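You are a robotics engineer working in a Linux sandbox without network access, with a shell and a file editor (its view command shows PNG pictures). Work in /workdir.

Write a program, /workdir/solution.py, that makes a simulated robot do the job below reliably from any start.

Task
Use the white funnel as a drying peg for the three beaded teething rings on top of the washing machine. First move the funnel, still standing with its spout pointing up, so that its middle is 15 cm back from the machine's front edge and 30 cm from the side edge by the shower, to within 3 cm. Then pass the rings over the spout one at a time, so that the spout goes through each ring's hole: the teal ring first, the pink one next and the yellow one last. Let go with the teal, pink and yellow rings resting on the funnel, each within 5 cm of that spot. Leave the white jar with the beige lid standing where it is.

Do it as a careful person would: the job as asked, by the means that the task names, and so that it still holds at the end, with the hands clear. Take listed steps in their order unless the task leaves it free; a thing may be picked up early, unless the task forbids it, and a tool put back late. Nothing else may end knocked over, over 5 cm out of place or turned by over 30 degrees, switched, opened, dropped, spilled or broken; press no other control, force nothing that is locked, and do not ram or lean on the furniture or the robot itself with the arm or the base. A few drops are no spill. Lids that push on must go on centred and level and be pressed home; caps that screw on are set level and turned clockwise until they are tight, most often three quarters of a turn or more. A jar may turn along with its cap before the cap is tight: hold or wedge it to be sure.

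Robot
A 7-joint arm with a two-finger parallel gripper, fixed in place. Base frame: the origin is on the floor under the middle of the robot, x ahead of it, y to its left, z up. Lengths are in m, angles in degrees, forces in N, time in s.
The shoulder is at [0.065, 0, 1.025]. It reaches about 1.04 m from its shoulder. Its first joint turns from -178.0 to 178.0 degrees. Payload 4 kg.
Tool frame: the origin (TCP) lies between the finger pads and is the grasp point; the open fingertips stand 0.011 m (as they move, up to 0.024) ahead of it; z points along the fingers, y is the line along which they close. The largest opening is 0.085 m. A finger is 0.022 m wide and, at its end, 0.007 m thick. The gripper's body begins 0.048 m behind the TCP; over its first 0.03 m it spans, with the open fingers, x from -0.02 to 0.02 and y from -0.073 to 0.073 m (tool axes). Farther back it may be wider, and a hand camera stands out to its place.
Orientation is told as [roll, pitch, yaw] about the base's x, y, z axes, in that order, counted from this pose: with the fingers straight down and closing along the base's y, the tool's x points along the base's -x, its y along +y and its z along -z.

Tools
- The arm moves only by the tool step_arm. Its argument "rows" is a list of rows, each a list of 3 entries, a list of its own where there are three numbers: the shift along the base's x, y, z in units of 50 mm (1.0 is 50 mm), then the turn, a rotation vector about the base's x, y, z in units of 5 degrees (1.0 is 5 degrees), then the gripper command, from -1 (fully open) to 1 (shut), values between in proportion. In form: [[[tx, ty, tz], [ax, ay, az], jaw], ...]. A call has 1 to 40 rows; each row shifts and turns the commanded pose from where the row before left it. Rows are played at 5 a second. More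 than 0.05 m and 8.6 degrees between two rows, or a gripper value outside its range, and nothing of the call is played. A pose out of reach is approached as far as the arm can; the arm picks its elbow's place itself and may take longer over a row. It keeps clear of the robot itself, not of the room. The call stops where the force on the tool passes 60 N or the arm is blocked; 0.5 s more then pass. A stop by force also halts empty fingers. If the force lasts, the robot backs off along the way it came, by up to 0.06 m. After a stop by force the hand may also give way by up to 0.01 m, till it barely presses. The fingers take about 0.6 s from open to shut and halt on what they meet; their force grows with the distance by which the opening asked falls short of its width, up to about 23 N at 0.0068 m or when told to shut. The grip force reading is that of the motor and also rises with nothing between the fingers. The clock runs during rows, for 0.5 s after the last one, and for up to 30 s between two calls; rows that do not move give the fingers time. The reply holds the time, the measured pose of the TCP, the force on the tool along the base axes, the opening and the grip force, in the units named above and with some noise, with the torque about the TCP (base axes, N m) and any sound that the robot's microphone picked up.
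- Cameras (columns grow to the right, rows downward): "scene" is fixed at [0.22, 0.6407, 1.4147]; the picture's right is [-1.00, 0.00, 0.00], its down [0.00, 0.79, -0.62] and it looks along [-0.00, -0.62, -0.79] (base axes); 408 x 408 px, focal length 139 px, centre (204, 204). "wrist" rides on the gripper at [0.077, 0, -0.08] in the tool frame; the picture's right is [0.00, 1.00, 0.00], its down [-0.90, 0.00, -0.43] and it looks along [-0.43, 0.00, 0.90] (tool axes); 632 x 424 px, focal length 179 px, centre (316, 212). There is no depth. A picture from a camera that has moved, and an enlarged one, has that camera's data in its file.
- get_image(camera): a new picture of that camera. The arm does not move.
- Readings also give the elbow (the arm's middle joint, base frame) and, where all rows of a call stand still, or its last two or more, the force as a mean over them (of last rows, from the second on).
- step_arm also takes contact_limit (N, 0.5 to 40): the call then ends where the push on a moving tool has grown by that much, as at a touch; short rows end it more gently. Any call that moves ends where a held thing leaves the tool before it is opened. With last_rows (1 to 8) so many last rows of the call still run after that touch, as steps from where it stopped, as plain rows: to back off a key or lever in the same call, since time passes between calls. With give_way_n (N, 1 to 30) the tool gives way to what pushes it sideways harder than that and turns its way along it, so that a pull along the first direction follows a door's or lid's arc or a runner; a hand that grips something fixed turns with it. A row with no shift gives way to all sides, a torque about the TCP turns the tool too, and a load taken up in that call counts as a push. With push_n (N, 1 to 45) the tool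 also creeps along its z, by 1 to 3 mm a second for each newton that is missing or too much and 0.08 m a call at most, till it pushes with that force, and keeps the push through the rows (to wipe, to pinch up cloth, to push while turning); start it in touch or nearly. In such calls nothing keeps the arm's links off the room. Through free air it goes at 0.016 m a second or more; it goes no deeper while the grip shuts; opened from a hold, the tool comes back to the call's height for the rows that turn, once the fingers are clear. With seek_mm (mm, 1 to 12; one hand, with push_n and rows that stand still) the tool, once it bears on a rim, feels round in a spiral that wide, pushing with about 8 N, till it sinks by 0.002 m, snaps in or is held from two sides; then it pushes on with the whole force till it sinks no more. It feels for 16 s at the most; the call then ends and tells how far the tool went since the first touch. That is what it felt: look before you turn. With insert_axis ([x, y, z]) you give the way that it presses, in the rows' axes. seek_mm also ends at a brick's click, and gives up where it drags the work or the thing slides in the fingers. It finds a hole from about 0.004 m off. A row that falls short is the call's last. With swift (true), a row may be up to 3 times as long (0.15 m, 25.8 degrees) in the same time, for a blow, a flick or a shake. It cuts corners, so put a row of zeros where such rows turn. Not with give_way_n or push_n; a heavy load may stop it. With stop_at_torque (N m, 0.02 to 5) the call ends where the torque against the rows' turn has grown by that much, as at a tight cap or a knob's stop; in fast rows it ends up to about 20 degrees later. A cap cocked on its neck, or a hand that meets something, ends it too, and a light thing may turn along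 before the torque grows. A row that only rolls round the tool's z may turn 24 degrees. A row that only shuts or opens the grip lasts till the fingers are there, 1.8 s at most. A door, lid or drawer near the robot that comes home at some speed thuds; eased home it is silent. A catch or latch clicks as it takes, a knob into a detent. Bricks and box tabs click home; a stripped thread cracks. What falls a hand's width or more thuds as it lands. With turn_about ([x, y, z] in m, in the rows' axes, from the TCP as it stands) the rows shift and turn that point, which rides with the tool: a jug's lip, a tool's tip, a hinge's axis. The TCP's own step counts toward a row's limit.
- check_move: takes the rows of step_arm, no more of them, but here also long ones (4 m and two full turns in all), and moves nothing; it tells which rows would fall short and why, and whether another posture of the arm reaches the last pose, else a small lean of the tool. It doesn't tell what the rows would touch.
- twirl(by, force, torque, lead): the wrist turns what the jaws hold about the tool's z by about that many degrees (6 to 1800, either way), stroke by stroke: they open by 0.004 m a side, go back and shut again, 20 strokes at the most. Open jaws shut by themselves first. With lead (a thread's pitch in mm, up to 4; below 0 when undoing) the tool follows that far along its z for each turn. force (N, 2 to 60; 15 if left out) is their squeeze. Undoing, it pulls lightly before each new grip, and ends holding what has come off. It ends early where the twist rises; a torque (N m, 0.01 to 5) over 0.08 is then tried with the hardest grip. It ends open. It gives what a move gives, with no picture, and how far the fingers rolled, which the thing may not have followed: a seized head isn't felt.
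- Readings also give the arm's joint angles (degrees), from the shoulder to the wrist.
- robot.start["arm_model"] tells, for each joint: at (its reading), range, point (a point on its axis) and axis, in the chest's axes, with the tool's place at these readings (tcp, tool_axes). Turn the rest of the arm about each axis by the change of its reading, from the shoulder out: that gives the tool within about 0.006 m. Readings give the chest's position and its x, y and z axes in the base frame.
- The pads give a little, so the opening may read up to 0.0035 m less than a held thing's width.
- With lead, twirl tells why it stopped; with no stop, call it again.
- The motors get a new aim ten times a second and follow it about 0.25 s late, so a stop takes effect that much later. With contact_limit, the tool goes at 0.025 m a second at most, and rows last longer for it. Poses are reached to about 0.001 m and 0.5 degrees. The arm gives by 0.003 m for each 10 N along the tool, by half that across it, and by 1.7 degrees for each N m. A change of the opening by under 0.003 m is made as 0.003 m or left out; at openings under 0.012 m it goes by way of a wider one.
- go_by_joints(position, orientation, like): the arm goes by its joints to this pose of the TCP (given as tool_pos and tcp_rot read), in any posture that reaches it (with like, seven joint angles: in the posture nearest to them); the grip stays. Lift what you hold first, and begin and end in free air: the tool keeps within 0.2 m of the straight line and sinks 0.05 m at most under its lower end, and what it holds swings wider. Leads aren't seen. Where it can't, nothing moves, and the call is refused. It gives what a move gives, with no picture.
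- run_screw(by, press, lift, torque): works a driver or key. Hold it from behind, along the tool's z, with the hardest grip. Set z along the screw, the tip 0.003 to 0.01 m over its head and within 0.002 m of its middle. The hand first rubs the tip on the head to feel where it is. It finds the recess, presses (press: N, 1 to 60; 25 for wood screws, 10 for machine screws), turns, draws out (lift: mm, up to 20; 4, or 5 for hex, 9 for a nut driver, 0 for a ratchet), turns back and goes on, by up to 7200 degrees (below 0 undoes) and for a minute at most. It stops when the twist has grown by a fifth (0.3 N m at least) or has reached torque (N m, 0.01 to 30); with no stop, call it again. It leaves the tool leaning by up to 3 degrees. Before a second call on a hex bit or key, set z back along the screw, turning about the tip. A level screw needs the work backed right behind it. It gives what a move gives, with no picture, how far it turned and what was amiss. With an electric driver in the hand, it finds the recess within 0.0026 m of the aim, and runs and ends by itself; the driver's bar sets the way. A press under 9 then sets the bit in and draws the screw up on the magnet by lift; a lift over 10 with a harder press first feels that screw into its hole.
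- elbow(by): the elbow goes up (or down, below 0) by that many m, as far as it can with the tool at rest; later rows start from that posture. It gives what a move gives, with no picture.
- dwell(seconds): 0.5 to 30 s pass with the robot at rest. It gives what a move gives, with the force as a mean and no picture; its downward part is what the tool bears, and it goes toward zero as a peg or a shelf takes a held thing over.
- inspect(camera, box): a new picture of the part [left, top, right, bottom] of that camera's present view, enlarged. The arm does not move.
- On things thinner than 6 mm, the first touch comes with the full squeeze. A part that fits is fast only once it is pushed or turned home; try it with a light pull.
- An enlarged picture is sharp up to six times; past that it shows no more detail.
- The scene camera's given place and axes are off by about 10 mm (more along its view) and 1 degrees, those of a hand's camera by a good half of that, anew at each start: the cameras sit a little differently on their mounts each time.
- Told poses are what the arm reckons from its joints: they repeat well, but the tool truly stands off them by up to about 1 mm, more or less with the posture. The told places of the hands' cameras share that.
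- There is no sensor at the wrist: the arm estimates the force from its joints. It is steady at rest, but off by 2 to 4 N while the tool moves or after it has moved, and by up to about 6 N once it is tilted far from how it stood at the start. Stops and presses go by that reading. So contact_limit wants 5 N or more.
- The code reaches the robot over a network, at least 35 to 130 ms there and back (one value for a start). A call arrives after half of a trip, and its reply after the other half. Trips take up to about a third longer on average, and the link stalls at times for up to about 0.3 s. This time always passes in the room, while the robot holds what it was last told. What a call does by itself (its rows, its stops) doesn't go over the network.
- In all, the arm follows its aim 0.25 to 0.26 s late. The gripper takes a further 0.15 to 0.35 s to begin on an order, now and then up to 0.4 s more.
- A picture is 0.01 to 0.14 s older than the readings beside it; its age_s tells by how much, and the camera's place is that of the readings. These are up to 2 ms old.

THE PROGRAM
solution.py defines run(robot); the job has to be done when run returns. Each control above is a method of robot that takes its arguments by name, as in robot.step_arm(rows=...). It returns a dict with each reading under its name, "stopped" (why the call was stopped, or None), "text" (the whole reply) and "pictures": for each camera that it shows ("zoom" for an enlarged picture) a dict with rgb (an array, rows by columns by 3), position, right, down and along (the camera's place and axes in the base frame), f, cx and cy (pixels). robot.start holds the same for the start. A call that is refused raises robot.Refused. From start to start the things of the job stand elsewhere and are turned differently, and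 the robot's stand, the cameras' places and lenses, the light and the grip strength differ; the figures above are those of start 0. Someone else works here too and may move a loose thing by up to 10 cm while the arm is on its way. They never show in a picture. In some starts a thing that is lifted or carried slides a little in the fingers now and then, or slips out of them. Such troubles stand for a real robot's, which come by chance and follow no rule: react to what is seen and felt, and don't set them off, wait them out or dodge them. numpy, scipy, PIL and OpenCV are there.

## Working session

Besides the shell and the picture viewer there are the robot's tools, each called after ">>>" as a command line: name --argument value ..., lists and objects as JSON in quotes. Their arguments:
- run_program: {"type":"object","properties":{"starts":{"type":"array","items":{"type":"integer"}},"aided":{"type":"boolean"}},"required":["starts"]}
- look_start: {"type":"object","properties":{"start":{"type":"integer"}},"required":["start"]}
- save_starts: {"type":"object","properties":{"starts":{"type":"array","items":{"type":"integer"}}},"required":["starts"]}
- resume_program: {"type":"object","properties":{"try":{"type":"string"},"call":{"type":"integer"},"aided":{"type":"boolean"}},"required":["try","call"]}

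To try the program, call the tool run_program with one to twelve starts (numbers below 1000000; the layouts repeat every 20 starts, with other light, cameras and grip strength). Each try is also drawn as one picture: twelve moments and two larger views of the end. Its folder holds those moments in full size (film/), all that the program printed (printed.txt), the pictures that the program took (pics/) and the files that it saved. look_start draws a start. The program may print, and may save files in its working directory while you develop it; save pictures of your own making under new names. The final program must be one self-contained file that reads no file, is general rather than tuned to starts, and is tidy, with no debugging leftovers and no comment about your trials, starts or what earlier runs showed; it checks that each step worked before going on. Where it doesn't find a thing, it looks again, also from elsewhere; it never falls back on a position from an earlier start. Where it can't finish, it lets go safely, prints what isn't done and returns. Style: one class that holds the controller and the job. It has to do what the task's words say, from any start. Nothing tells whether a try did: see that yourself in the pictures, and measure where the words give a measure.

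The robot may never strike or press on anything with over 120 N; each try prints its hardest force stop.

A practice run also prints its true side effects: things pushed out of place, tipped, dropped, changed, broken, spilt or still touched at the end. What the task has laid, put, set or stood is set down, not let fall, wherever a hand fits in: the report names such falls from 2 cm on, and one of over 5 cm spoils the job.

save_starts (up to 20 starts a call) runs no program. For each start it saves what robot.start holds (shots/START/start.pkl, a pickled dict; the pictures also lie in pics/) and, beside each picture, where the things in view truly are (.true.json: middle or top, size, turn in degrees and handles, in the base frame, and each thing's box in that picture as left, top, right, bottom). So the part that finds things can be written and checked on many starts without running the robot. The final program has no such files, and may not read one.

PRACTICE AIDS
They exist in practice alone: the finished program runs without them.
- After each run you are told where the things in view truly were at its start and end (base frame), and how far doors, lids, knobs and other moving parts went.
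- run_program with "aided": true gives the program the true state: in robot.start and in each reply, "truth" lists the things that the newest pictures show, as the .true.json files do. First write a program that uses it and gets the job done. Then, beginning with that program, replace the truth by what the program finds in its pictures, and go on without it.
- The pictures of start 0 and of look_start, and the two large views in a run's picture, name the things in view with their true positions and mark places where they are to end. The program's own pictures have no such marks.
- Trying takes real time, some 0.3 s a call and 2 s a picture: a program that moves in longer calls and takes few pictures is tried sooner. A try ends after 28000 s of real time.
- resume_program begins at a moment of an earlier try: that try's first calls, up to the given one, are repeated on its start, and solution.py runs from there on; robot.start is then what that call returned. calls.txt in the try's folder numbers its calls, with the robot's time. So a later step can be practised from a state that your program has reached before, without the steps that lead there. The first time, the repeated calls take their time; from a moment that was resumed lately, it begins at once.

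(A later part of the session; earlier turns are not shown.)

>>> run_program --starts '[500,501,502,503,504,505,506,507,508,509,510,511]'

```text
start 500: the program ran to its end; ended at 184 s after 140 calls; force stops 0; side effects: none; picture: runs/051_start500/film.png
truly, at the start (base frame, m): funnel middle [0.614, 0.384, 0.912], turned -44.0 degrees; washer top top [0.5, 0.363, 0.85], turned -45.0 degrees; teething ring middle [0.317, 0.477, 0.858], turned 135.0 degrees; teething ring middle [0.416, 0.607, 0.858], turned -176.0 degrees; teething ring middle [0.382, 0.327, 0.858], turned -45.0 degrees; scent bead jar middle [0.69, 0.246, 0.917], turned -112.0 degrees; washer program dial middle [0.377, 0.24, 0.783], turned to 0.0 degrees (shut 0.0, open 310.0); jar lid middle [0.69, 0.246, 0.991], turned -112.0 degrees
truly, at the end (base frame, m): funnel middle [0.495, 0.358, 0.912], turned -43.0 degrees; teething ring middle [0.494, 0.358, 0.918], turned 2.0 degrees; teething ring middle [0.495, 0.359, 0.935], turned 25.0 degrees; teething ring middle [0.494, 0.358, 0.952], turned -147.0 degrees; scent bead jar middle [0.69, 0.246, 0.917], turned -112.0 degrees; jar lid middle [0.69, 0.246, 0.991], turned -112.0 degrees; washer program dial middle [0.377, 0.24, 0.783], turned to 0.0 degrees (shut 0.0, open 310.0); toilet roll middle [0.712, 0.542, 1.172], turned -25.0 degrees; toilet roll middle [0.609, 0.636, 1.172], turned -72.0 degrees
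truly, parts that move: washer program dial turns from 0 (shut) to 310 (open) degrees: 0 at the start, 0 to 0 on the way, 0 at the end; detergent drawer slides from 0 (shut) to 170 (open) mm: 0 at the start, 0 to 0 on the way, 0 at the end; washer door turns from 0 (shut) to 125 (open) degrees: 0 at the start, 0 to 0 on the way, 0 at the end
Done: the funnel is 2 mm from its spot and bears the rings in the order teal, pink, yellow.

start 501: the program ran to its end; ended at 192 s after 140 calls; force stops 0; side effects: none; picture: runs/051_start501/film.png
truly, at the start (base frame, m): funnel middle [0.559, 0.198, 0.912], turned 141.0 degrees; washer top top [0.535, 0.327, 0.85], turned -45.0 degrees; teething ring middle [0.309, 0.388, 0.858], turned -50.0 degrees; teething ring middle [0.406, 0.559, 0.858], turned -53.0 degrees; teething ring middle [0.434, 0.385, 0.858], turned 55.0 degrees; scent bead jar middle [0.669, 0.11, 0.917], turned -36.0 degrees; washer program dial middle [0.412, 0.205, 0.783], turned to 0.0 degrees (shut 0.0, open 310.0); detergent drawer middle [0.337, 0.429, 0.764], slid to 0.0 (shut 0.0, open 0.17)
truly, at the end (base frame, m): funnel middle [0.535, 0.321, 0.912], turned 140.0 degrees; teething ring middle [0.533, 0.323, 0.918], turned -174.0 degrees; teething ring middle [0.534, 0.322, 0.935], turned -174.0 degrees; teething ring middle [0.533, 0.322, 0.952], turned 6.0 degrees; scent bead jar middle [0.669, 0.11, 0.917], turned -36.0 degrees; jar lid middle [0.669, 0.11, 0.991], turned -36.0 degrees; washer program dial middle [0.412, 0.205, 0.783], turned to 0.0 degrees (shut 0.0, open 310.0); toilet roll middle [0.748, 0.506, 1.172], turned -25.0 degrees; toilet roll middle [0.644, 0.6, 1.172], turned -72.0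 degrees
truly, parts that move: washer program dial turns from 0 (shut) to 310 (open) degrees: 0 at the start, 0 to 0 on the way, 0 at the end; detergent drawer slides from 0 (shut) to 170 (open) mm: 0 at the start, 0 to 0 on the way, 0 at the end; washer door turns from 0 (shut) to 125 (open) degrees: 0 at the start, 0 to 0 on the way, 0 at the end
Done: the funnel is 1 mm from its spot and bears the rings in the order teal, pink, yellow.

start 502: the program ran to its end; ended at 176 s after 127 calls; force stops 0; side effects: none; picture: runs/051_start502/film.png
truly, at the start (base frame, m): funnel middle [0.621, 0.137, 0.912], turned -142.0 degrees; washer top top [0.465, 0.327, 0.85], turned -45.0 degrees; teething ring middle [0.242, 0.423, 0.858], turned 59.0 degrees; teething ring middle [0.332, 0.543, 0.858], turned -113.0 degrees; teething ring middle [0.334, 0.371, 0.858], turned 70.0 degrees; scent bead jar middle [0.709, 0.229, 0.917], turned -50.0 degrees; washer program dial middle [0.342, 0.205, 0.783], turned to 0.0 degrees (shut 0.0, open 310.0); detergent drawer middle [0.267, 0.429, 0.764], slid to 0.0 (shut 0.0, open 0.17)
truly, at the end (base frame, m): funnel middle [0.463, 0.326, 0.912], turned -140.0 degrees; teething ring middle [0.463, 0.327, 0.918], turned -119.0 degrees; teething ring middle [0.463, 0.326, 0.936], turned 123.0 degrees; teething ring middle [0.463, 0.325, 0.953], turned -57.0 degrees; scent bead jar middle [0.709, 0.229, 0.917], turned -50.0 degrees; washer program dial middle [0.342, 0.205, 0.783], turned to 0.0 degrees (shut 0.0, open 310.0); jar lid middle [0.709, 0.229, 0.991], turned -50.0 degrees; toilet roll middle [0.677, 0.506, 1.172], turned -25.0 degrees; toilet roll middle [0.573, 0.6, 1.172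], turned -72.0 degrees
truly, parts that move: washer program dial turns from 0 (shut) to 310 (open) degrees: 0 at the start, 0 to 0 on the way, 0 at the end; detergent drawer slides from 0 (shut) to 170 (open) mm: 0 at the start, 0 to 0 on the way, 0 at the end; washer door turns from 0 (shut) to 125 (open) degrees: 0 at the start, 0 to 0 on the way, 0 at the end
Done: the funnel is 2 mm from its spot and bears the rings in the order teal, pink, yellow.

start 503: the program ran to its end; ended at 181 s after 130 calls; force stops 0; side effects: none; picture: runs/051_start503/film.png
truly, at the start (base frame, m): funnel middle [0.508, 0.291, 0.912], turned -126.0 degrees; washer top top [0.5, 0.363, 0.85], turned -45.0 degrees; teething ring middle [0.292, 0.496, 0.858], turned -176.0 degrees; teething ring middle [0.472, 0.559, 0.858], turned -29.0 degrees; teething ring middle [0.39, 0.433, 0.858], turned -25.0 degrees; scent bead jar middle [0.684, 0.325, 0.917], turned 9.0 degrees
truly, at the end (base frame, m): funnel middle [0.498, 0.359, 0.912], turned -126.0 degrees; teething ring middle [0.497, 0.361, 0.919], turned 62.0 degrees; teething ring middle [0.499, 0.359, 0.936], turned -176.0 degrees; teething ring middle [0.498, 0.36, 0.953], turned -115.0 degrees; scent bead jar middle [0.684, 0.325, 0.917], turned 9.0 degrees; jar lid middle [0.684, 0.325, 0.991], turned 9.0 degrees; washer program dial middle [0.377, 0.24, 0.783], turned to 0.0 degrees (shut 0.0, open 310.0); toilet roll middle [0.713, 0.541, 1.172], turned -25.0 degrees; toilet roll middle [0.609, 0.636, 1.172], turned -72.0 degrees
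truly, parts that move: washer program dial turns from 0 (shut) to 310 (open) degrees: 0 at the start, 0 to 0 on the way, 0 at the end
Done: the funnel is 0 mm from its spot and bears the rings in the order teal, pink, yellow.

start 504: the program ran to its end; ended at 181 s after 132 calls; force stops 0; side effects: none; picture: runs/051_start504/film.png
truly, at the start (base frame, m): funnel middle [0.424, 0.246, 0.912], turned 140.0 degrees; washer top top [0.429, 0.363, 0.85], turned -45.0 degrees; teething ring middle [0.236, 0.532, 0.858], turned 35.0 degrees; teething ring middle [0.426, 0.56, 0.858], turned -95.0 degrees; teething ring middle [0.304, 0.389, 0.858], turned -135.0 degrees; scent bead jar middle [0.616, 0.318, 0.917], turned -12.0 degrees; jar lid middle [0.616, 0.318, 0.991], turned -12.0 degrees; washer program dial middle [0.306, 0.24, 0.783], turned to 0.0 degrees (shut 0.0, open 310.0)
truly, at the end (base frame, m): funnel middle [0.426, 0.359, 0.912], turned 141.0 degrees; teething ring middle [0.425, 0.36, 0.919], turned -92.0 degrees; teething ring middle [0.426, 0.359, 0.936], turned 115.0 degrees; teething ring middle [0.426, 0.359, 0.953], turned 125.0 degrees; scent bead jar middle [0.616, 0.318, 0.917], turned -12.0 degrees; jar lid middle [0.616, 0.318, 0.991], turned -12.0 degrees; washer program dial middle [0.306, 0.24, 0.783], turned to 0.0 degrees (shut 0.0, open 310.0); toilet roll middle [0.642, 0.542, 1.172], turned -25.0 degrees; toilet roll middle [0.538, 0.636, 1.172], turned -72.0 degrees
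truly, parts that move: washer program dial turns from 0 (shut) to 310 (open) degrees: 0 at the start, 0 to 0 on the way, 0 at the end; detergent drawer slides from 0 (shut) to 170 (open) mm: 0 at the start, 0 to 0 on the way, 0 at the end
Done: the funnel is 1 mm from its spot and bears the rings in the order teal, pink, yellow.

start 505: the program ran to its end; ended at 198 s after 139 calls; force stops 0; side effects: none; picture: runs/051_start505/film.png
truly, at the start (base frame, m): funnel middle [0.577, 0.129, 0.912], turned 139.0 degrees; washer top top [0.465, 0.327, 0.85], turned -45.0 degrees; teething ring middle [0.228, 0.459, 0.858], turned -63.0 degrees; teething ring middle [0.315, 0.528, 0.858], turned 29.0 degrees; teething ring middle [0.296, 0.356, 0.858], turned 177.0 degrees; scent bead jar middle [0.631, 0.289, 0.917], turned 37.0 degrees; washer program dial middle [0.342, 0.205, 0.783], turned to 0.0 degrees (shut 0.0, open 310.0); detergent drawer middle [0.267, 0.429, 0.764], slid to 0.0 (shut 0.0, open 0.17); jar lid middle [0.631, 0.289, 0.991], turned 37.0 degrees
truly, at the end (base frame, m): funnel middle [0.462, 0.322, 0.912], turned 139.0 degrees; washer top top [0.465, 0.327, 0.85], turned -45.0 degrees; teething ring middle [0.462, 0.323, 0.918], turned -177.0 degrees; teething ring middle [0.462, 0.322, 0.935], turned -95.0 degrees; teething ring middle [0.462, 0.321, 0.952], turned 66.0 degrees; scent bead jar middle [0.631, 0.289, 0.917], turned 37.0 degrees; jar lid middle [0.631, 0.289, 0.991], turned 37.0 degrees; washer program dial middle [0.342, 0.205, 0.783], turned to 0.0 degrees (shut 0.0, open 310.0); toilet roll middle [0.677, 0.506, 1.172], turned -25.0 degrees; toilet roll middle [0.573, 0.6, 1.172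], turned -72.0 degrees
truly, parts that move: washer program dial turns from 0 (shut) to 310 (open) degrees: 0 at the start, 0 to 0 on the way, 0 at the end; detergent drawer slides from 0 (shut) to 170 (open) mm: 0 at the start, 0 to 0 on the way, 0 at the end; washer door turns from 0 (shut) to 125 (open) degrees: 0 at the start, 0 to 0 on the way, 0 at the end
Done: the funnel is 1 mm from its spot and bears the rings in the order teal, pink, yellow.

start 506: the program ran to its end; ended at 180 s after 127 calls; force stops 0; side effects: none; picture: runs/051_start506/film.png
truly, at the start (base frame, m): funnel middle [0.416, 0.179, 0.912], turned 141.0 degrees; washer top top [0.394, 0.327, 0.85], turned -45.0 degrees; teething ring middle [0.206, 0.467, 0.858], turned -47.0 degrees; teething ring middle [0.35, 0.559, 0.858], turned -2.0 degrees; teething ring middle [0.264, 0.372, 0.858], turned -93.0 degrees; scent bead jar middle [0.6, 0.264, 0.917], turned 102.0 degrees; toilet roll middle [0.503, 0.6, 1.172], turned -72.0 degrees; jar lid middle [0.6, 0.264, 0.991], turned 102.0 degrees; washer program dial middle [0.271, 0.205, 0.783], turned to 0.0 degrees (shut 0.0, open 310.0); toilet roll middle [0.606, 0.506, 1.172], turned -25.0 degrees; toilet roll middle [0.509, 0.594, 1.027], turned -41.0 degrees
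truly, at the end (base frame, m): funnel middle [0.394, 0.325, 0.912], turned 140.0 degrees; teething ring middle [0.393, 0.326, 0.918], turned -174.0 degrees; teething ring middle [0.393, 0.326, 0.935], turned -161.0 degrees; teething ring middle [0.393, 0.326, 0.952], turned 148.0 degrees; scent bead jar middle [0.6, 0.264, 0.917], turned 102.0 degrees; jar lid middle [0.6, 0.264, 0.991], turned 102.0 degrees; washer program dial middle [0.271, 0.205, 0.783], turned to 0.0 degrees (shut 0.0, open 310.0); toilet roll middle [0.606, 0.506, 1.172], turned -25.0 degrees; toilet roll middle [0.503, 0.6, 1.172], turned -72.0 degrees
truly, parts that move: washer program dial turns from 0 (shut) to 310 (open) degrees: 0 at the start, 0 to 0 on the way, 0 at the end; washer door turns from 0 (shut) to 125 (open) degrees: 0 at the start, 0 to 0 on the way, 0 at the end
Done: the funnel is 1 mm from its spot and bears the rings in the order teal, pink, yellow.

start 507: the program ran to its end; ended at 179 s after 130 calls; force stops 0; side effects: none; picture: runs/051_start507/film.png
truly, at the start (base frame, m): funnel middle [0.651, 0.183, 0.912], turned -141.0 degrees; washer top top [0.5, 0.363, 0.85], turned -45.0 degrees; teething ring middle [0.271, 0.493, 0.858], turned 129.0 degrees; teething ring middle [0.406, 0.498, 0.858], turned -78.0 degrees; teething ring middle [0.338, 0.373, 0.858], turned 157.0 degrees; scent bead jar middle [0.714, 0.324, 0.917], turned -38.0 degrees; washer temperature button middle [0.484, 0.156, 0.758], slid to -0.0 (shut 0.0, open 0.003); washer start button middle [0.564, 0.076, 0.758], slid to -0.0 (shut 0.0, open 0.003); washer program dial middle [0.377, 0.24, 0.783], turned to 0.0 degrees (shut 0.0, open 310.0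); jar lid middle [0.714, 0.324, 0.991], turned -38.0 degrees
truly, at the end (base frame, m): funnel middle [0.497, 0.359, 0.912], turned -141.0 degrees; teething ring middle [0.495, 0.36, 0.919], turned 7.0 degrees; teething ring middle [0.496, 0.359, 0.936], turned -177.0 degrees; teething ring middle [0.495, 0.359, 0.953], turned 61.0 degrees; scent bead jar middle [0.714, 0.324, 0.917], turned -38.0 degrees; jar lid middle [0.714, 0.324, 0.991], turned -38.0 degrees; washer program dial middle [0.377, 0.24, 0.783], turned to 0.0 degrees (shut 0.0, open 310.0); toilet roll middle [0.712, 0.542, 1.172], turned -25.0 degrees; toilet roll middle [0.609, 0.636, 1.172], turned -72.0 degrees
truly, parts that move: washer temperature button slides from 0 (shut) to 3 (open) mm: -0 at the start, -0 to -0 on the way, -0 at the end; washer start button slides from 0 (shut) to 3 (open) mm: -0 at the start, -0 to -0 on the way, -0 at the end; washer program dial turns from 0 (shut) to 310 (open) degrees: 0 at the start, 0 to 0 on the way, 0 at the end; detergent drawer slides from 0 (shut) to 170 (open) mm: 0 at the start, 0 to 0 on the way, 0 at the end; washer door turns from 0 (shut) to 125 (open) degrees: 0 at the start, 0 to 0 on the way, 0 at the end
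Done: the funnel is 0 mm from its spot and bears the rings in the order teal, pink, yellow.

start 508: the program ran to its end; ended at 255 s after 185 calls; force stops 0; side effects: none; picture: runs/051_start508/film.png
truly, at the start (base frame, m): funnel middle [0.571, 0.143, 0.912], turned -132.0 degrees; washer top top [0.465, 0.327, 0.85], turned -45.0 degrees; teething ring middle [0.279, 0.422, 0.858], turned -40.0 degrees; teething ring middle [0.331, 0.556, 0.858], turned 9.0 degrees; teething ring middle [0.339, 0.354, 0.858], turned -135.0 degrees; scent bead jar middle [0.641, 0.301, 0.917], turned 175.0 degrees; jar lid middle [0.641, 0.301, 0.991], turned 175.0 degrees; washer program dial middle [0.342, 0.205, 0.783], turned to 0.0 degrees (shut 0.0, open 310.0)
truly, at the end (base frame, m): funnel middle [0.465, 0.318, 0.912], turned -132.0 degrees; teething ring middle [0.465, 0.318, 0.918], turned -176.0 degrees; teething ring middle [0.464, 0.319, 0.935], turned -176.0 degrees; teething ring middle [0.464, 0.319, 0.952], turned 126.0 degrees; scent bead jar middle [0.641, 0.301, 0.917], turned 175.0 degrees; jar lid middle [0.641, 0.301, 0.991], turned 175.0 degrees; washer program dial middle [0.342, 0.205, 0.783], turned to 0.0 degrees (shut 0.0, open 310.0); toilet roll middle [0.677, 0.506, 1.172], turned -25.0 degrees; toilet roll middle [0.573, 0.6, 1.172], turned -72.0 degrees
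truly, parts that move: washer program dial turns from 0 (shut) to 310 (open) degrees: 0 at the start, 0 to 0 on the way, 0 at the end; detergent drawer slides from 0 (shut) to 170 (open) mm: 0 at the start, 0 to 0 on the way, 0 at the end; washer door turns from 0 (shut) to 125 (open) degrees: 0 at the start, 0 to 0 on the way, 0 at the end
Done: the funnel is 4 mm from its spot and bears the rings in the order teal, pink, yellow.

start 509: the program ran to its end; ended at 176 s after 130 calls; force stops 0; side effects: none; picture: runs/051_start509/film.png
truly, at the start (base frame, m): funnel middle [0.489, 0.183, 0.912], turned 138.0 degrees; washer top top [0.429, 0.292, 0.85], turned -45.0 degrees; teething ring middle [0.246, 0.438, 0.858], turned -156.0 degrees; teething ring middle [0.391, 0.476, 0.858], turned -9.0 degrees; teething ring middle [0.345, 0.383, 0.858], turned 131.0 degrees; scent bead jar middle [0.629, 0.132, 0.917], turned 138.0 degrees; jar lid middle [0.629, 0.132, 0.991], turned 138.0 degrees; washer temperature button middle [0.413, 0.085, 0.758], slid to -0.0 (shut 0.0, open 0.003); washer program dial middle [0.306, 0.169, 0.783], turned to 0.0 degrees (shut 0.0, open 310.0)
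truly, at the end (base frame, m): funnel middle [0.426, 0.289, 0.912], turned 136.0 degrees; washer top top [0.429, 0.292, 0.85], turned -45.0 degrees; teething ring middle [0.426, 0.29, 0.918], turned 62.0 degrees; teething ring middle [0.426, 0.29, 0.935], turned -159.0 degrees; teething ring middle [0.426, 0.289, 0.952], turned 66.0 degrees; scent bead jar middle [0.629, 0.132, 0.917], turned 138.0 degrees; jar lid middle [0.629, 0.132, 0.991], turned 138.0 degrees; washer program dial middle [0.306, 0.169, 0.783], turned to 0.0 degrees (shut 0.0, open 310.0); toilet roll middle [0.642, 0.471, 1.172], turned -25.0 degrees; toilet roll middle [0.538, 0.565, 1.172], turned -72.0 degrees
truly, parts that move: washer temperature button slides from 0 (shut) to 3 (open) mm: -0 at the start, -0 to -0 on the way, -0 at the end; washer program dial turns from 0 (shut) to 310 (open) degrees: 0 at the start, 0 to 0 on the way, 0 at the end; detergent drawer slides from 0 (shut) to 170 (open) mm: 0 at the start, 0 to 0 on the way, 0 at the end
Done: the funnel is 1 mm from its spot and bears the rings in the order teal, pink, yellow.

start 510: the program ran to its end; ended at 185 s after 128 calls; force stops 0; side effects: none; picture: runs/051_start510/film.png
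truly, at the start (base frame, m): funnel middle [0.619, 0.221, 0.912], turned 103.0 degrees; washer top top [0.5, 0.363, 0.85], turned -45.0 degrees; teething ring middle [0.259, 0.494, 0.858], turned 39.0 degrees; teething ring middle [0.353, 0.555, 0.858], turned -5.0 degrees; teething ring middle [0.382, 0.433, 0.858], turned -124.0 degrees; scent bead jar middle [0.696, 0.347, 0.917], turned 47.0 degrees; washer start button middle [0.564, 0.076, 0.758], slid to -0.0 (shut 0.0, open 0.003); washer temperature button middle [0.484, 0.156, 0.758], slid to -0.0 (shut 0.0, open 0.003); washer program dial middle [0.377, 0.24, 0.783], turned to 0.0 degrees (shut 0.0, open 310.0); jar lid middle [0.696, 0.347, 0.991], turned 47.0 degrees
truly, at the end (base frame, m): funnel middle [0.498, 0.361, 0.912], turned 104.0 degrees; teething ring middle [0.498, 0.362, 0.919], turned -78.0 degrees; teething ring middle [0.498, 0.361, 0.936], turned -117.0 degrees; teething ring middle [0.497, 0.361, 0.953], turned 123.0 degrees; scent bead jar middle [0.696, 0.347, 0.917], turned 47.0 degrees; jar lid middle [0.696, 0.347, 0.991], turned 47.0 degrees; washer program dial middle [0.377, 0.24, 0.783], turned to 0.0 degrees (shut 0.0, open 310.0); toilet roll middle [0.712, 0.542, 1.172], turned -25.0 degrees; toilet roll middle [0.609, 0.636, 1.172], turned -72.0 degrees
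truly, parts that move: washer start button slides from 0 (shut) to 3 (open) mm: -0 at the start, -0 to -0 on the way, -0 at the end; washer temperature button slides from 0 (shut) to 3 (open) mm: -0 at the start, -0 to -0 on the way, -0 at the end; washer program dial turns from 0 (shut) to 310 (open) degrees: 0 at the start, 0 to 0 on the way, 0 at the end; detergent drawer slides from 0 (shut) to 170 (open) mm: 0 at the start, 0 to 0 on the way, 0 at the end; washer door turns from 0 (shut) to 125 (open) degrees: 0 at the start, 0 to 0 on the way, 0 at the end
Done: the funnel is 2 mm from its spot and bears the rings in the order teal, pink, yellow.

start 511: the program ran to its end; ended at 181 s after 130 calls; force stops 0; side effects: none; picture: runs/051_start511/film.png
truly, at the start (base frame, m): funnel middle [0.438, 0.262, 0.912], turned -42.0 degrees; washer top top [0.465, 0.327, 0.85], turned -45.0 degrees; teething ring middle [0.266, 0.484, 0.858], turned 89.0 degrees; teething ring middle [0.363, 0.562, 0.858], turned 31.0 degrees; teething ring middle [0.345, 0.39, 0.858], turned 29.0 degrees; scent bead jar middle [0.56, 0.134, 0.917], turned -63.0 degrees; jar lid middle [0.56, 0.134, 0.991], turned -63.0 degrees; toilet roll middle [0.573, 0.6, 1.172], turned -72.0 degrees; washer program dial middle [0.342, 0.205, 0.783], turned to 0.0 degrees (shut 0.0, open 310.0); toilet roll middle [0.677, 0.506, 1.172], turned -25.0 degrees; toilet roll middle [0.58, 0.594, 1.027], turned -41.0 degrees; toilet roll middle [0.667, 0.517, 1.027], turned 53.0 degrees; detergent drawer middle [0.267, 0.429, 0.764], slid to 0.0 (shut 0.0, open 0.17); toilet roll middle [0.744, 0.431, 1.027], turned 147.0 degrees; toilet roll middle [0.662, 0.515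, 0.929], turned 6.0 degrees; toilet roll middle [0.583, 0.6, 0.929], turned -88.0 degrees
truly, at the end (base frame, m): funnel middle [0.462, 0.326, 0.912], turned -42.0 degrees; teething ring middle [0.46, 0.327, 0.919], turned -40.0 degrees; teething ring middle [0.461, 0.326, 0.936], turned -93.0 degrees; teething ring middle [0.46, 0.327, 0.953], turned -58.0 degrees; scent bead jar middle [0.56, 0.134, 0.917], turned -63.0 degrees; jar lid middle [0.56, 0.134, 0.991], turned -63.0 degrees; washer program dial middle [0.342, 0.205, 0.783], turned to 0.0 degrees (shut 0.0, open 310.0); toilet roll middle [0.677, 0.506, 1.172], turned -25.0 degrees; toilet roll middle [0.573, 0.6, 1.172], turned -72.0 degrees
truly, parts that move: washer program dial turns from 0 (shut) to 310 (open) degrees: 0 at the start, 0 to 0 on the way, 0 at the end; detergent drawer slides from 0 (shut) to 170 (open) mm: 0 at the start, 0 to 0 on the way, 0 at the end; washer door turns from 0 (shut) to 125 (open) degrees: 0 at the start, 0 to 0 on the way, 0 at the end
Done: the funnel is 1 mm from its spot and bears the rings in the order teal, pink, yellow.
```

View /workdir/runs/051_start508/film.png

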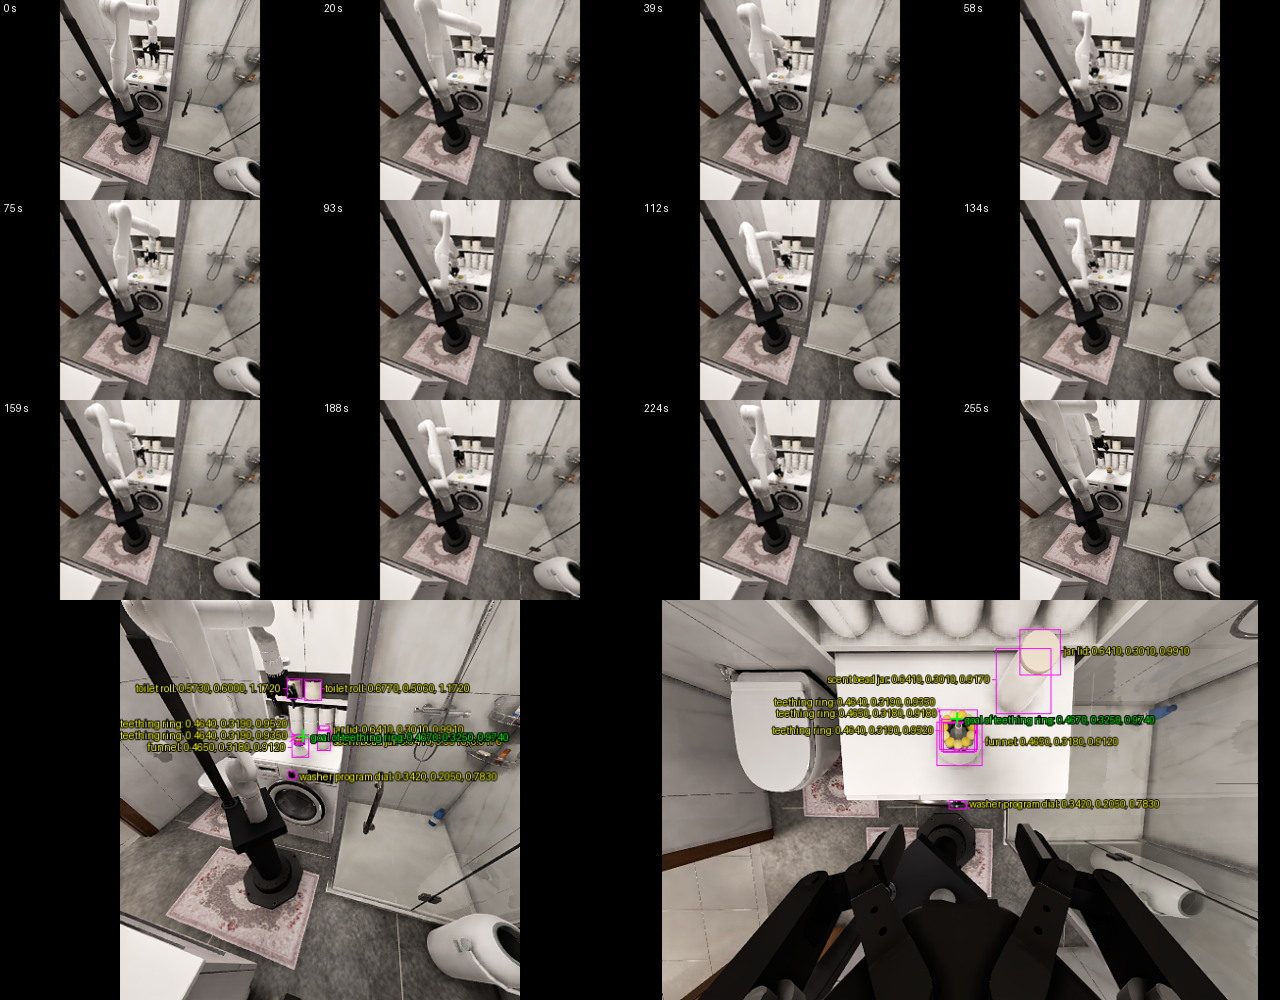

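>>> run_program --starts '[512,513,514,515,516,517,518,519,520,521,522,523]'

```text
start 512: the program ran to its end; ended at 170 s after 130 calls; force stops 0; side effects: none; picture: runs/052_start512/film.png
truly, at the start (base frame, m): funnel middle [0.646, 0.122, 0.912], turned 134.0 degrees; washer top top [0.5, 0.292, 0.85], turned -45.0 degrees; teething ring middle [0.274, 0.423, 0.858], turned 165.0 degrees; teething ring middle [0.441, 0.396, 0.858], turned 124.0 degrees; teething ring middle [0.361, 0.279, 0.858], turned 141.0 degrees; scent bead jar middle [0.606, 0.351, 0.917], turned 48.0 degrees; detergent drawer middle [0.302, 0.393, 0.764], slid to 0.0 (shut 0.0, open 0.17)
truly, at the end (base frame, m): funnel middle [0.497, 0.288, 0.912], turned 134.0 degrees; teething ring middle [0.497, 0.288, 0.919], turned 80.0 degrees; teething ring middle [0.496, 0.288, 0.936], turned 2.0 degrees; teething ring middle [0.497, 0.289, 0.953], turned 67.0 degrees; scent bead jar middle [0.606, 0.351, 0.917], turned 48.0 degrees; jar lid middle [0.606, 0.351, 0.991], turned 48.0 degrees; washer program dial middle [0.377, 0.169, 0.783], turned to 0.0 degrees (shut 0.0, open 310.0); toilet roll middle [0.713, 0.471, 1.172], turned -25.0 degrees; toilet roll middle [0.609, 0.565, 1.172], turned -72.0 degrees
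truly, parts that move: detergent drawer slides from 0 (shut) to 170 (open) mm: 0 at the start, 0 to 0 on the way, 0 at the end; washer program dial turns from 0 (shut) to 310 (open) degrees: 0 at the start, 0 to 0 on the way, 0 at the end; washer door turns from 0 (shut) to 125 (open) degrees: 0 at the start, 0 to 0 on the way, 0 at the end
Done: the funnel is 1 mm from its spot and bears the rings in the order teal, pink, yellow.

start 513: the program ran to its end; ended at 183 s after 134 calls; force stops 0; side effects: none; picture: runs/052_start513/film.png
truly, at the start (base frame, m): funnel middle [0.667, 0.127, 0.912], turned -130.0 degrees; washer top top [0.535, 0.327, 0.85], turned -45.0 degrees; teething ring middle [0.312, 0.446, 0.858], turned 178.0 degrees; teething ring middle [0.51, 0.539, 0.858], turned 87.0 degrees; teething ring middle [0.411, 0.294, 0.858], turned 129.0 degrees; scent bead jar middle [0.707, 0.31, 0.917], turned 99.0 degrees; jar lid middle [0.707, 0.31, 0.991], turned 99.0 degrees; washer program dial middle [0.412, 0.205, 0.783], turned to 0.0 degrees (shut 0.0, open 310.0); detergent drawer middle [0.337, 0.429, 0.764], slid to 0.0 (shut 0.0, open 0.17); toilet roll middle [0.644, 0.6, 1.172], turned -72.0 degrees; toilet roll middle [0.748, 0.506, 1.172], turned -25.0 degrees
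truly, at the end (base frame, m): funnel middle [0.532, 0.325, 0.912], turned -133.0 degrees; teething ring middle [0.532, 0.326, 0.918], turned 63.0 degrees; teething ring middle [0.531, 0.325, 0.935], turned -57.0 degrees; teething ring middle [0.531, 0.326, 0.952], turned 26.0 degrees; scent bead jar middle [0.707, 0.31, 0.917], turned 99.0 degrees; jar lid middle [0.707, 0.31, 0.991], turned 99.0 degrees; washer program dial middle [0.412, 0.205, 0.783], turned to 0.0 degrees (shut 0.0, open 310.0); toilet roll middle [0.748, 0.506, 1.172], turned -25.0 degrees; toilet roll middle [0.644, 0.6, 1.172], turned -72.0 degrees
truly, parts that move: washer program dial turns from 0 (shut) to 310 (open) degrees: 0 at the start, 0 to 0 on the way, 0 at the end; detergent drawer slides from 0 (shut) to 170 (open) mm: 0 at the start, 0 to 0 on the way, 0 at the end; washer door turns from 0 (shut) to 125 (open) degrees: 0 at the start, 0 to 0 on the way, 0 at the end
Done: the funnel is 0 mm from its spot and bears the rings in the order teal, pink, yellow.

start 514: the program ran to its end; ended at 199 s after 151 calls; force stops 0; side effects: none; picture: runs/052_start514/film.png
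truly, at the start (base frame, m): funnel middle [0.456, 0.213, 0.912], turned -45.0 degrees; washer top top [0.429, 0.292, 0.85], turned -45.0 degrees; teething ring middle [0.231, 0.381, 0.858], turned -32.0 degrees; teething ring middle [0.299, 0.49, 0.858], turned 118.0 degrees; teething ring middle [0.304, 0.318, 0.858], turned -135.0 degrees; scent bead jar middle [0.631, 0.261, 0.917], turned 93.0 degrees; jar lid middle [0.631, 0.261, 0.991], turned 93.0 degrees; toilet roll middle [0.538, 0.565, 1.172], turned -72.0 degrees; toilet roll middle [0.642, 0.471, 1.172], turned -25.0 degrees; toilet roll middle [0.544, 0.559, 1.027], turned -41.0 degrees; toilet roll middle [0.631, 0.482, 1.027], turned 53.0 degrees; toilet roll middle [0.709, 0.395, 1.027], turned 147.0 degrees; washer program dial middle [0.306, 0.169, 0.783], turned to 0.0 degrees (shut 0.0, open 310.0); toilet roll middle [0.626, 0.479, 0.929], turned 6.0 degrees; toilet roll middle [0.548, 0.565, 0.929], turned -88.0 degrees; toilet roll middle [0.708, 0.397, 0.929], turned 100.0 degrees
truly, at the end (base frame, m): funnel middle [0.428, 0.29, 0.912], turned -45.0 degrees; washer top top [0.429, 0.292, 0.85], turned -45.0 degrees; teething ring middle [0.427, 0.29, 0.918], turned -180.0 degrees; teething ring middle [0.427, 0.29, 0.935], turned 7.0 degrees; teething ring middle [0.427, 0.29, 0.952], turned 127.0 degrees; scent bead jar middle [0.631, 0.261, 0.917], turned 93.0 degrees; jar lid middle [0.631, 0.261, 0.991], turned 93.0 degrees; washer program dial middle [0.306, 0.169, 0.783], turned to 0.0 degrees (shut 0.0, open 310.0); toilet roll middle [0.642, 0.471, 1.172], turned -25.0 degrees; toilet roll middle [0.538, 0.565, 1.172], turned -72.0 degrees
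truly, parts that move: washer program dial turns from 0 (shut) to 310 (open) degrees: 0 at the start, 0 to 0 on the way, 0 at the end; detergent drawer slides from 0 (shut) to 170 (open) mm: 0 at the start, 0 to 0 on the way, 0 at the end; washer door turns from 0 (shut) to 125 (open) degrees: 0 at the start, 0 to 0 on the way, 0 at the end
Done: the funnel is 1 mm from its spot and bears the rings in the order teal, pink, yellow.

start 515: the program ran to its end; ended at 174 s after 131 calls; force stops 0; side effects: none; picture: runs/052_start515/film.png
truly, at the start (base frame, m): funnel middle [0.505, 0.204, 0.912], turned 44.0 degrees; washer top top [0.394, 0.327, 0.85], turned -45.0 degrees; teething ring middle [0.181, 0.433, 0.858], turned -106.0 degrees; teething ring middle [0.254, 0.545, 0.858], turned -175.0 degrees; teething ring middle [0.297, 0.269, 0.858], turned 147.0 degrees; scent bead jar middle [0.508, 0.382, 0.917], turned 41.0 degrees; jar lid middle [0.508, 0.382, 0.991], turned 41.0 degrees; toilet roll middle [0.503, 0.6, 1.172], turned -72.0 degrees; washer program dial middle [0.271, 0.205, 0.783], turned to 0.0 degrees (shut 0.0, open 310.0); toilet roll middle [0.606, 0.506, 1.172], turned -25.0 degrees; toilet roll middle [0.509, 0.594, 1.027], turned -41.0 degrees
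truly, at the end (base frame, m): funnel middle [0.392, 0.326, 0.912], turned 46.0 degrees; teething ring middle [0.392, 0.326, 0.919], turned 141.0 degrees; teething ring middle [0.392, 0.326, 0.936], turned 77.0 degrees; teething ring middle [0.391, 0.327, 0.953], turned 53.0 degrees; scent bead jar middle [0.508, 0.382, 0.917], turned 41.0 degrees; jar lid middle [0.508, 0.382, 0.991], turned 41.0 degrees; washer program dial middle [0.271, 0.205, 0.783], turned to 0.0 degrees (shut 0.0, open 310.0); toilet roll middle [0.606, 0.506, 1.172], turned -25.0 degrees; toilet roll middle [0.503, 0.6, 1.172], turned -72.0 degrees
truly, parts that move: washer program dial turns from 0 (shut) to 310 (open) degrees: 0 at the start, 0 to 0 on the way, 0 at the end; washer door turns from 0 (shut) to 125 (open) degrees: 0 at the start, 0 to 0 on the way, 0 at the end
Done: the funnel is 1 mm from its spot and bears the rings in the order teal, pink, yellow.

start 516: the program ran to its end; ended at 176 s after 128 calls; force stops 0; side effects: none; picture: runs/052_start516/film.png
truly, at the start (base frame, m): funnel middle [0.518, 0.224, 0.912], turned -38.0 degrees; washer top top [0.535, 0.327, 0.85], turned -45.0 degrees; teething ring middle [0.368, 0.46, 0.858], turned 129.0 degrees; teething ring middle [0.505, 0.494, 0.858], turned -144.0 degrees; teething ring middle [0.41, 0.354, 0.858], turned -135.0 degrees; scent bead jar middle [0.721, 0.293, 0.917], turned -160.0 degrees; washer program dial middle [0.412, 0.205, 0.783], turned to 0.0 degrees (shut 0.0, open 310.0); jar lid middle [0.721, 0.293, 0.991], turned -160.0 degrees; detergent drawer middle [0.337, 0.429, 0.764], slid to 0.0 (shut 0.0, open 0.17); toilet roll middle [0.644, 0.6,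 1.172], turned -72.0 degrees; toilet roll middle [0.65, 0.594, 1.027], turned -41.0 degrees; toilet roll middle [0.748, 0.506, 1.172], turned -25.0 degrees
truly, at the end (base frame, m): funnel middle [0.533, 0.325, 0.912], turned -39.0 degrees; washer top top [0.535, 0.327, 0.85], turned -45.0 degrees; teething ring middle [0.532, 0.325, 0.918], turned 7.0 degrees; teething ring middle [0.532, 0.325, 0.935], turned 83.0 degrees; teething ring middle [0.533, 0.325, 0.952], turned 126.0 degrees; scent bead jar middle [0.721, 0.293, 0.917], turned -160.0 degrees; jar lid middle [0.721, 0.293, 0.991], turned -160.0 degrees; washer program dial middle [0.412, 0.205, 0.783], turned to 0.0 degrees (shut 0.0, open 310.0); toilet roll middle [0.748, 0.506, 1.172], turned -25.0 degrees; toilet roll middle [0.644, 0.6, 1.172], turned -72.0 degrees
truly, parts that move: washer program dial turns from 0 (shut) to 310 (open) degrees: 0 at the start, 0 to 0 on the way, 0 at the end; detergent drawer slides from 0 (shut) to 170 (open) mm: 0 at the start, 0 to 0 on the way, 0 at the end; washer door turns from 0 (shut) to 125 (open) degrees: 0 at the start, 0 to 0 on the way, 0 at the end
Done: the funnel is 1 mm from its spot and bears the rings in the order teal, pink, yellow.

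start 517: the program ran to its end; ended at 169 s after 130 calls; force stops 0; side effects: none; picture: runs/052_start517/film.png
truly, at the start (base frame, m): funnel middle [0.58, 0.156, 0.912], turned -135.0 degrees; washer top top [0.5, 0.292, 0.85], turned -45.0 degrees; teething ring middle [0.293, 0.378, 0.858], turned 170.0 degrees; teething ring middle [0.449, 0.431, 0.858], turned 152.0 degrees; teething ring middle [0.366, 0.277, 0.858], turned -46.0 degrees; scent bead jar middle [0.706, 0.228, 0.917], turned -88.0 degrees; washer program dial middle [0.377, 0.169, 0.783], turned to 0.0 degrees (shut 0.0, open 310.0)
truly, at the end (base frame, m): funnel middle [0.496, 0.288, 0.912], turned -135.0 degrees; washer top top [0.5, 0.292, 0.85], turned -45.0 degrees; teething ring middle [0.496, 0.289, 0.918], turned 63.0 degrees; teething ring middle [0.495, 0.289, 0.935], turned 65.0 degrees; teething ring middle [0.496, 0.29, 0.952], turned -142.0 degrees; scent bead jar middle [0.706, 0.228, 0.917], turned -88.0 degrees; jar lid middle [0.706, 0.228, 0.991], turned -88.0 degrees; washer program dial middle [0.377, 0.169, 0.783], turned to 0.0 degrees (shut 0.0, open 310.0); toilet roll middle [0.713, 0.471, 1.172], turned -25.0 degrees; toilet roll middle [0.609, 0.565, 1.172], turned -72.0 degrees
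truly, parts that move: washer program dial turns from 0 (shut) to 310 (open) degrees: 0 at the start, 0 to 0 on the way, 0 at the end; detergent drawer slides from 0 (shut) to 170 (open) mm: 0 at the start, 0 to 0 on the way, 0 at the end; washer door turns from 0 (shut) to 125 (open) degrees: 0 at the start, 0 to 0 on the way, 0 at the end
Done: the funnel is 1 mm from its spot and bears the rings in the order teal, pink, yellow.

start 518: the program ran to its end; ended at 201 s after 144 calls; force stops 0; side effects: none; picture: runs/052_start518/film.png
truly, at the start (base frame, m): funnel middle [0.474, 0.313, 0.912], turned 135.0 degrees; washer top top [0.464, 0.398, 0.85], turned -45.0 degrees; teething ring middle [0.241, 0.545, 0.858], turned -163.0 degrees; teething ring middle [0.387, 0.537, 0.858], turned 107.0 degrees; teething ring middle [0.34, 0.443, 0.858], turned -139.0 degrees; scent bead jar middle [0.718, 0.313, 0.917], turned -5.0 degrees; washer program dial middle [0.342, 0.275, 0.783], turned to 0.0 degrees (shut 0.0, open 310.0); detergent drawer middle [0.267, 0.5, 0.764], slid to 0.0 (shut 0.0, open 0.17)
truly, at the end (base frame, m): funnel middle [0.47, 0.401, 0.912], turned 146.0 degrees; washer top top [0.464, 0.398, 0.85], turned -45.0 degrees; teething ring middle [0.468, 0.402, 0.918], turned 9.0 degrees; teething ring middle [0.469, 0.4, 0.935], turned 6.0 degrees; teething ring middle [0.469, 0.401, 0.953], turned 121.0 degrees; scent bead jar middle [0.718, 0.313, 0.917], turned -5.0 degrees; washer program dial middle [0.342, 0.275, 0.783], turned to 0.0 degrees (shut 0.0, open 310.0); jar lid middle [0.718, 0.313, 0.991], turned -5.0 degrees; toilet roll middle [0.677, 0.577, 1.172], turned -25.0 degrees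; toilet roll middle [0.573, 0.671, 1.172], turned -72.0 degrees
truly, parts that move: washer program dial turns from 0 (shut) to 310 (open) degrees: 0 at the start, 0 to 0 on the way, 0 at the end; detergent drawer slides from 0 (shut) to 170 (open) mm: 0 at the start, 0 to 0 on the way, 0 at the end; washer door turns from 0 (shut) to 125 (open) degrees: 0 at the start, 0 to 0 on the way, 0 at the end
Done: the funnel is 10 mm from its spot and bears the rings in the order teal, pink, yellow.

start 519: the program ran to its end; ended at 175 s after 129 calls; force stops 0; side effects: none; picture: runs/052_start519/film.png
truly, at the start (base frame, m): funnel middle [0.626, 0.289, 0.912], turned -49.0 degrees; washer top top [0.535, 0.327, 0.85], turned -45.0 degrees; teething ring middle [0.311, 0.414, 0.858], turned 86.0 degrees; teething ring middle [0.423, 0.593, 0.858], turned 22.0 degrees; teething ring middle [0.405, 0.465, 0.858], turned 119.0 degrees; scent bead jar middle [0.748, 0.235, 0.917], turned 53.0 degrees; washer program dial middle [0.412, 0.205, 0.783], turned to 0.0 degrees (shut 0.0, open 310.0); jar lid middle [0.748, 0.235, 0.991], turned 53.0 degrees; detergent drawer middle [0.337, 0.429, 0.764], slid to 0.0 (shut 0.0, open 0.17); toilet roll middle [0.644, 0.6, 1.172], turned -72.0 degrees; toilet roll middle [0.748, 0.506, 1.172], turned -25.0 degrees
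truly, at the end (base frame, m): funnel middle [0.533, 0.324, 0.912], turned -49.0 degrees; teething ring middle [0.533, 0.325, 0.918], turned -29.0 degrees; teething ring middle [0.533, 0.324, 0.936], turned -113.0 degrees; teething ring middle [0.533, 0.325, 0.952], turned 7.0 degrees; scent bead jar middle [0.748, 0.235, 0.917], turned 53.0 degrees; jar lid middle [0.748, 0.235, 0.991], turned 53.0 degrees; washer program dial middle [0.412, 0.205, 0.783], turned to 0.0 degrees (shut 0.0, open 310.0); toilet roll middle [0.748, 0.506, 1.172], turned -25.0 degrees; toilet roll middle [0.644, 0.6, 1.172], turned -72.0 degrees
truly, parts that move: washer program dial turns from 0 (shut) to 310 (open) degrees: 0 at the start, 0 to 0 on the way, 0 at the end; detergent drawer slides from 0 (shut) to 170 (open) mm: 0 at the start, 0 to 0 on the way, 0 at the end; washer door turns from 0 (shut) to 125 (open) degrees: 0 at the start, 0 to 0 on the way, 0 at the end
Done: the funnel is 2 mm from its spot and bears the rings in the order teal, pink, yellow.

start 520: the program ran to its end; ended at 183 s after 129 calls; force stops 0; side effects: none; picture: runs/052_start520/film.png
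truly, at the start (base frame, m): funnel middle [0.614, 0.384, 0.912], turned -44.0 degrees; washer top top [0.5, 0.363, 0.85], turned -45.0 degrees; teething ring middle [0.317, 0.477, 0.858], turned 135.0 degrees; teething ring middle [0.416, 0.607, 0.858], turned -176.0 degrees; teething ring middle [0.382, 0.327, 0.858], turned -45.0 degrees; scent bead jar middle [0.69, 0.246, 0.917], turned -112.0 degrees; washer program dial middle [0.377, 0.24, 0.783], turned to 0.0 degrees (shut 0.0, open 310.0); detergent drawer middle [0.302, 0.464, 0.764], slid to 0.0 (shut 0.0, open 0.17)
truly, at the end (base frame, m): funnel middle [0.498, 0.358, 0.912], turned -44.0 degrees; teething ring middle [0.498, 0.359, 0.918], turned 2.0 degrees; teething ring middle [0.498, 0.358, 0.935], turned 25.0 degrees; teething ring middle [0.498, 0.358, 0.952], turned -147.0 degrees; scent bead jar middle [0.69, 0.246, 0.917], turned -112.0 degrees; jar lid middle [0.69, 0.246, 0.991], turned -112.0 degrees; washer program dial middle [0.377, 0.24, 0.783], turned to 0.0 degrees (shut 0.0, open 310.0); toilet roll middle [0.712, 0.542, 1.172], turned -25.0 degrees; toilet roll middle [0.609, 0.636, 1.172], turned -72.0 degrees
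truly, parts that move: washer program dial turns from 0 (shut) to 310 (open) degrees: 0 at the start, 0 to 0 on the way, 0 at the end; detergent drawer slides from 0 (shut) to 170 (open) mm: 0 at the start, 0 to 0 on the way, 0 at the end; washer door turns from 0 (shut) to 125 (open) degrees: 0 at the start, 0 to 0 on the way, 0 at the end
Done: the funnel is 1 mm from its spot and bears the rings in the order teal, pink, yellow.

start 521: the program ran to its end; ended at 168 s after 130 calls; force stops 0; side effects: none; picture: runs/052_start521/film.png
truly, at the start (base frame, m): funnel middle [0.559, 0.198, 0.912], turned 141.0 degrees; washer top top [0.535, 0.327, 0.85], turned -45.0 degrees; teething ring middle [0.309, 0.388, 0.858], turned -50.0 degrees; teething ring middle [0.406, 0.559, 0.858], turned -53.0 degrees; teething ring middle [0.434, 0.385, 0.858], turned 55.0 degrees; scent bead jar middle [0.669, 0.11, 0.917], turned -36.0 degrees
truly, at the end (base frame, m): funnel middle [0.532, 0.325, 0.912], turned 141.0 degrees; washer top top [0.535, 0.327, 0.85], turned -45.0 degrees; teething ring middle [0.531, 0.326, 0.918], turned -174.0 degrees; teething ring middle [0.531, 0.325, 0.935], turned -173.0 degrees; teething ring middle [0.531, 0.324, 0.952], turned 7.0 degrees; scent bead jar middle [0.669, 0.11, 0.917], turned -36.0 degrees; jar lid middle [0.669, 0.11, 0.991], turned -36.0 degrees; washer program dial middle [0.412, 0.205, 0.783], turned to 0.0 degrees (shut 0.0, open 310.0); toilet roll middle [0.644, 0.6, 1.172], turned -72.0 degrees
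truly, parts that move: washer program dial turns from 0 (shut) to 310 (open) degrees: 0 at the start, 0 to 0 on the way, 0 at the end; washer door turns from 0 (shut) to 125 (open) degrees: 0 at the start, 0 to 0 on the way, 0 at the end
Done: the funnel is 1 mm from its spot and bears the rings in the order teal, pink, yellow.

start 522: the program ran to its end; ended at 233 s after 163 calls; force stops 0; side effects: none; picture: runs/052_start522/film.png
truly, at the start (base frame, m): funnel middle [0.621, 0.137, 0.912], turned -142.0 degrees; washer top top [0.465, 0.327, 0.85], turned -45.0 degrees; teething ring middle [0.242, 0.423, 0.858], turned 59.0 degrees; teething ring middle [0.332, 0.543, 0.858], turned -113.0 degrees; teething ring middle [0.334, 0.371, 0.858], turned 70.0 degrees; scent bead jar middle [0.709, 0.229, 0.917], turned -50.0 degrees; washer temperature button middle [0.448, 0.12, 0.758], slid to -0.0 (shut 0.0, open 0.003); washer program dial middle [0.342, 0.205, 0.783], turned to 0.0 degrees (shut 0.0, open 310.0); jar lid middle [0.709, 0.229, 0.991], turned -50.0 degrees
truly, at the end (base frame, m): funnel middle [0.463, 0.326, 0.912], turned -141.0 degrees; teething ring middle [0.463, 0.326, 0.919], turned -118.0 degrees; teething ring middle [0.464, 0.326, 0.936], turned 79.0 degrees; teething ring middle [0.463, 0.327, 0.953], turned -57.0 degrees; scent bead jar middle [0.709, 0.229, 0.917], turned -50.0 degrees; washer program dial middle [0.342, 0.205, 0.783], turned to 0.0 degrees (shut 0.0, open 310.0); jar lid middle [0.709, 0.229, 0.991], turned -50.0 degrees; toilet roll middle [0.677, 0.506, 1.172], turned -25.0 degrees; toilet roll middle [0.573, 0.6, 1.172], turned -72.0 degrees
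truly, parts that move: washer temperature button slides from 0 (shut) to 3 (open) mm: -0 at the start, -0 to -0 on the way, -0 at the end; washer program dial turns from 0 (shut) to 310 (open) degrees: 0 at the start, 0 to 0 on the way, 0 at the end
Done: the funnel is 2 mm from its spot and bears the rings in the order teal, pink, yellow.

start 523: the program ran to its end; ended at 106 s after 75 calls; force stops 0; side effects: none; picture: runs/052_start523/film.png
truly, at the start (base frame, m): funnel middle [0.508, 0.291, 0.912], turned -126.0 degrees; washer top top [0.5, 0.363, 0.85], turned -45.0 degrees; teething ring middle [0.292, 0.496, 0.858], turned -176.0 degrees; teething ring middle [0.472, 0.559, 0.858], turned -29.0 degrees; teething ring middle [0.39, 0.433, 0.858], turned -25.0 degrees; scent bead jar middle [0.684, 0.325, 0.917], turned 9.0 degrees
truly, at the end (base frame, m): funnel middle [0.502, 0.359, 0.912], turned -126.0 degrees; washer top top [0.5, 0.363, 0.85], turned -45.0 degrees; teething ring middle [0.501, 0.36, 0.918], turned 68.0 degrees; teething ring middle [0.463, 0.609, 0.858], turned -28.0 degrees; teething ring middle [0.39, 0.433, 0.858], turned -25.0 degrees; scent bead jar middle [0.684, 0.325, 0.917], turned 9.0 degrees; toilet roll middle [0.615, 0.629, 1.027], turned -41.0 degrees; toilet roll middle [0.526, 0.723, 0.929], turned -135.0 degrees; toilet roll middle [0.618, 0.636, 0.929], turned -88.0 degrees; toilet roll middle [0.609, 0.636, 1.172], turned -72.0 degrees; toilet roll middle [0.702, 0.552, 1.027], turned 53.0 degrees; toilet roll middle [0.697, 0.55, 0.929], turned 6.0 degrees; toilet roll middle [0.712, 0.542, 1.172], turned -25.0 degrees; toilet roll middle [0.78, 0.466, 1.027], turned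 147.0 degrees; jar lid middle [0.684, 0.325, 0.991], turned 9.0 degrees; washer program dial middle [0.377, 0.24, 0.783], turned to 0.0 degrees (shut 0.0, open 310.0)
truly, parts that move: washer program dial turns from 0 (shut) to 310 (open) degrees: 0 at the start, 0 to 0 on the way, 0 at the end; detergent drawer slides from 0 (shut) to 170 (open) mm: 0 at the start, 0 to 0 on the way, 0 at the end
Stopped: the hand has no room at the pink ring. Not in place: pink, yellow.
```

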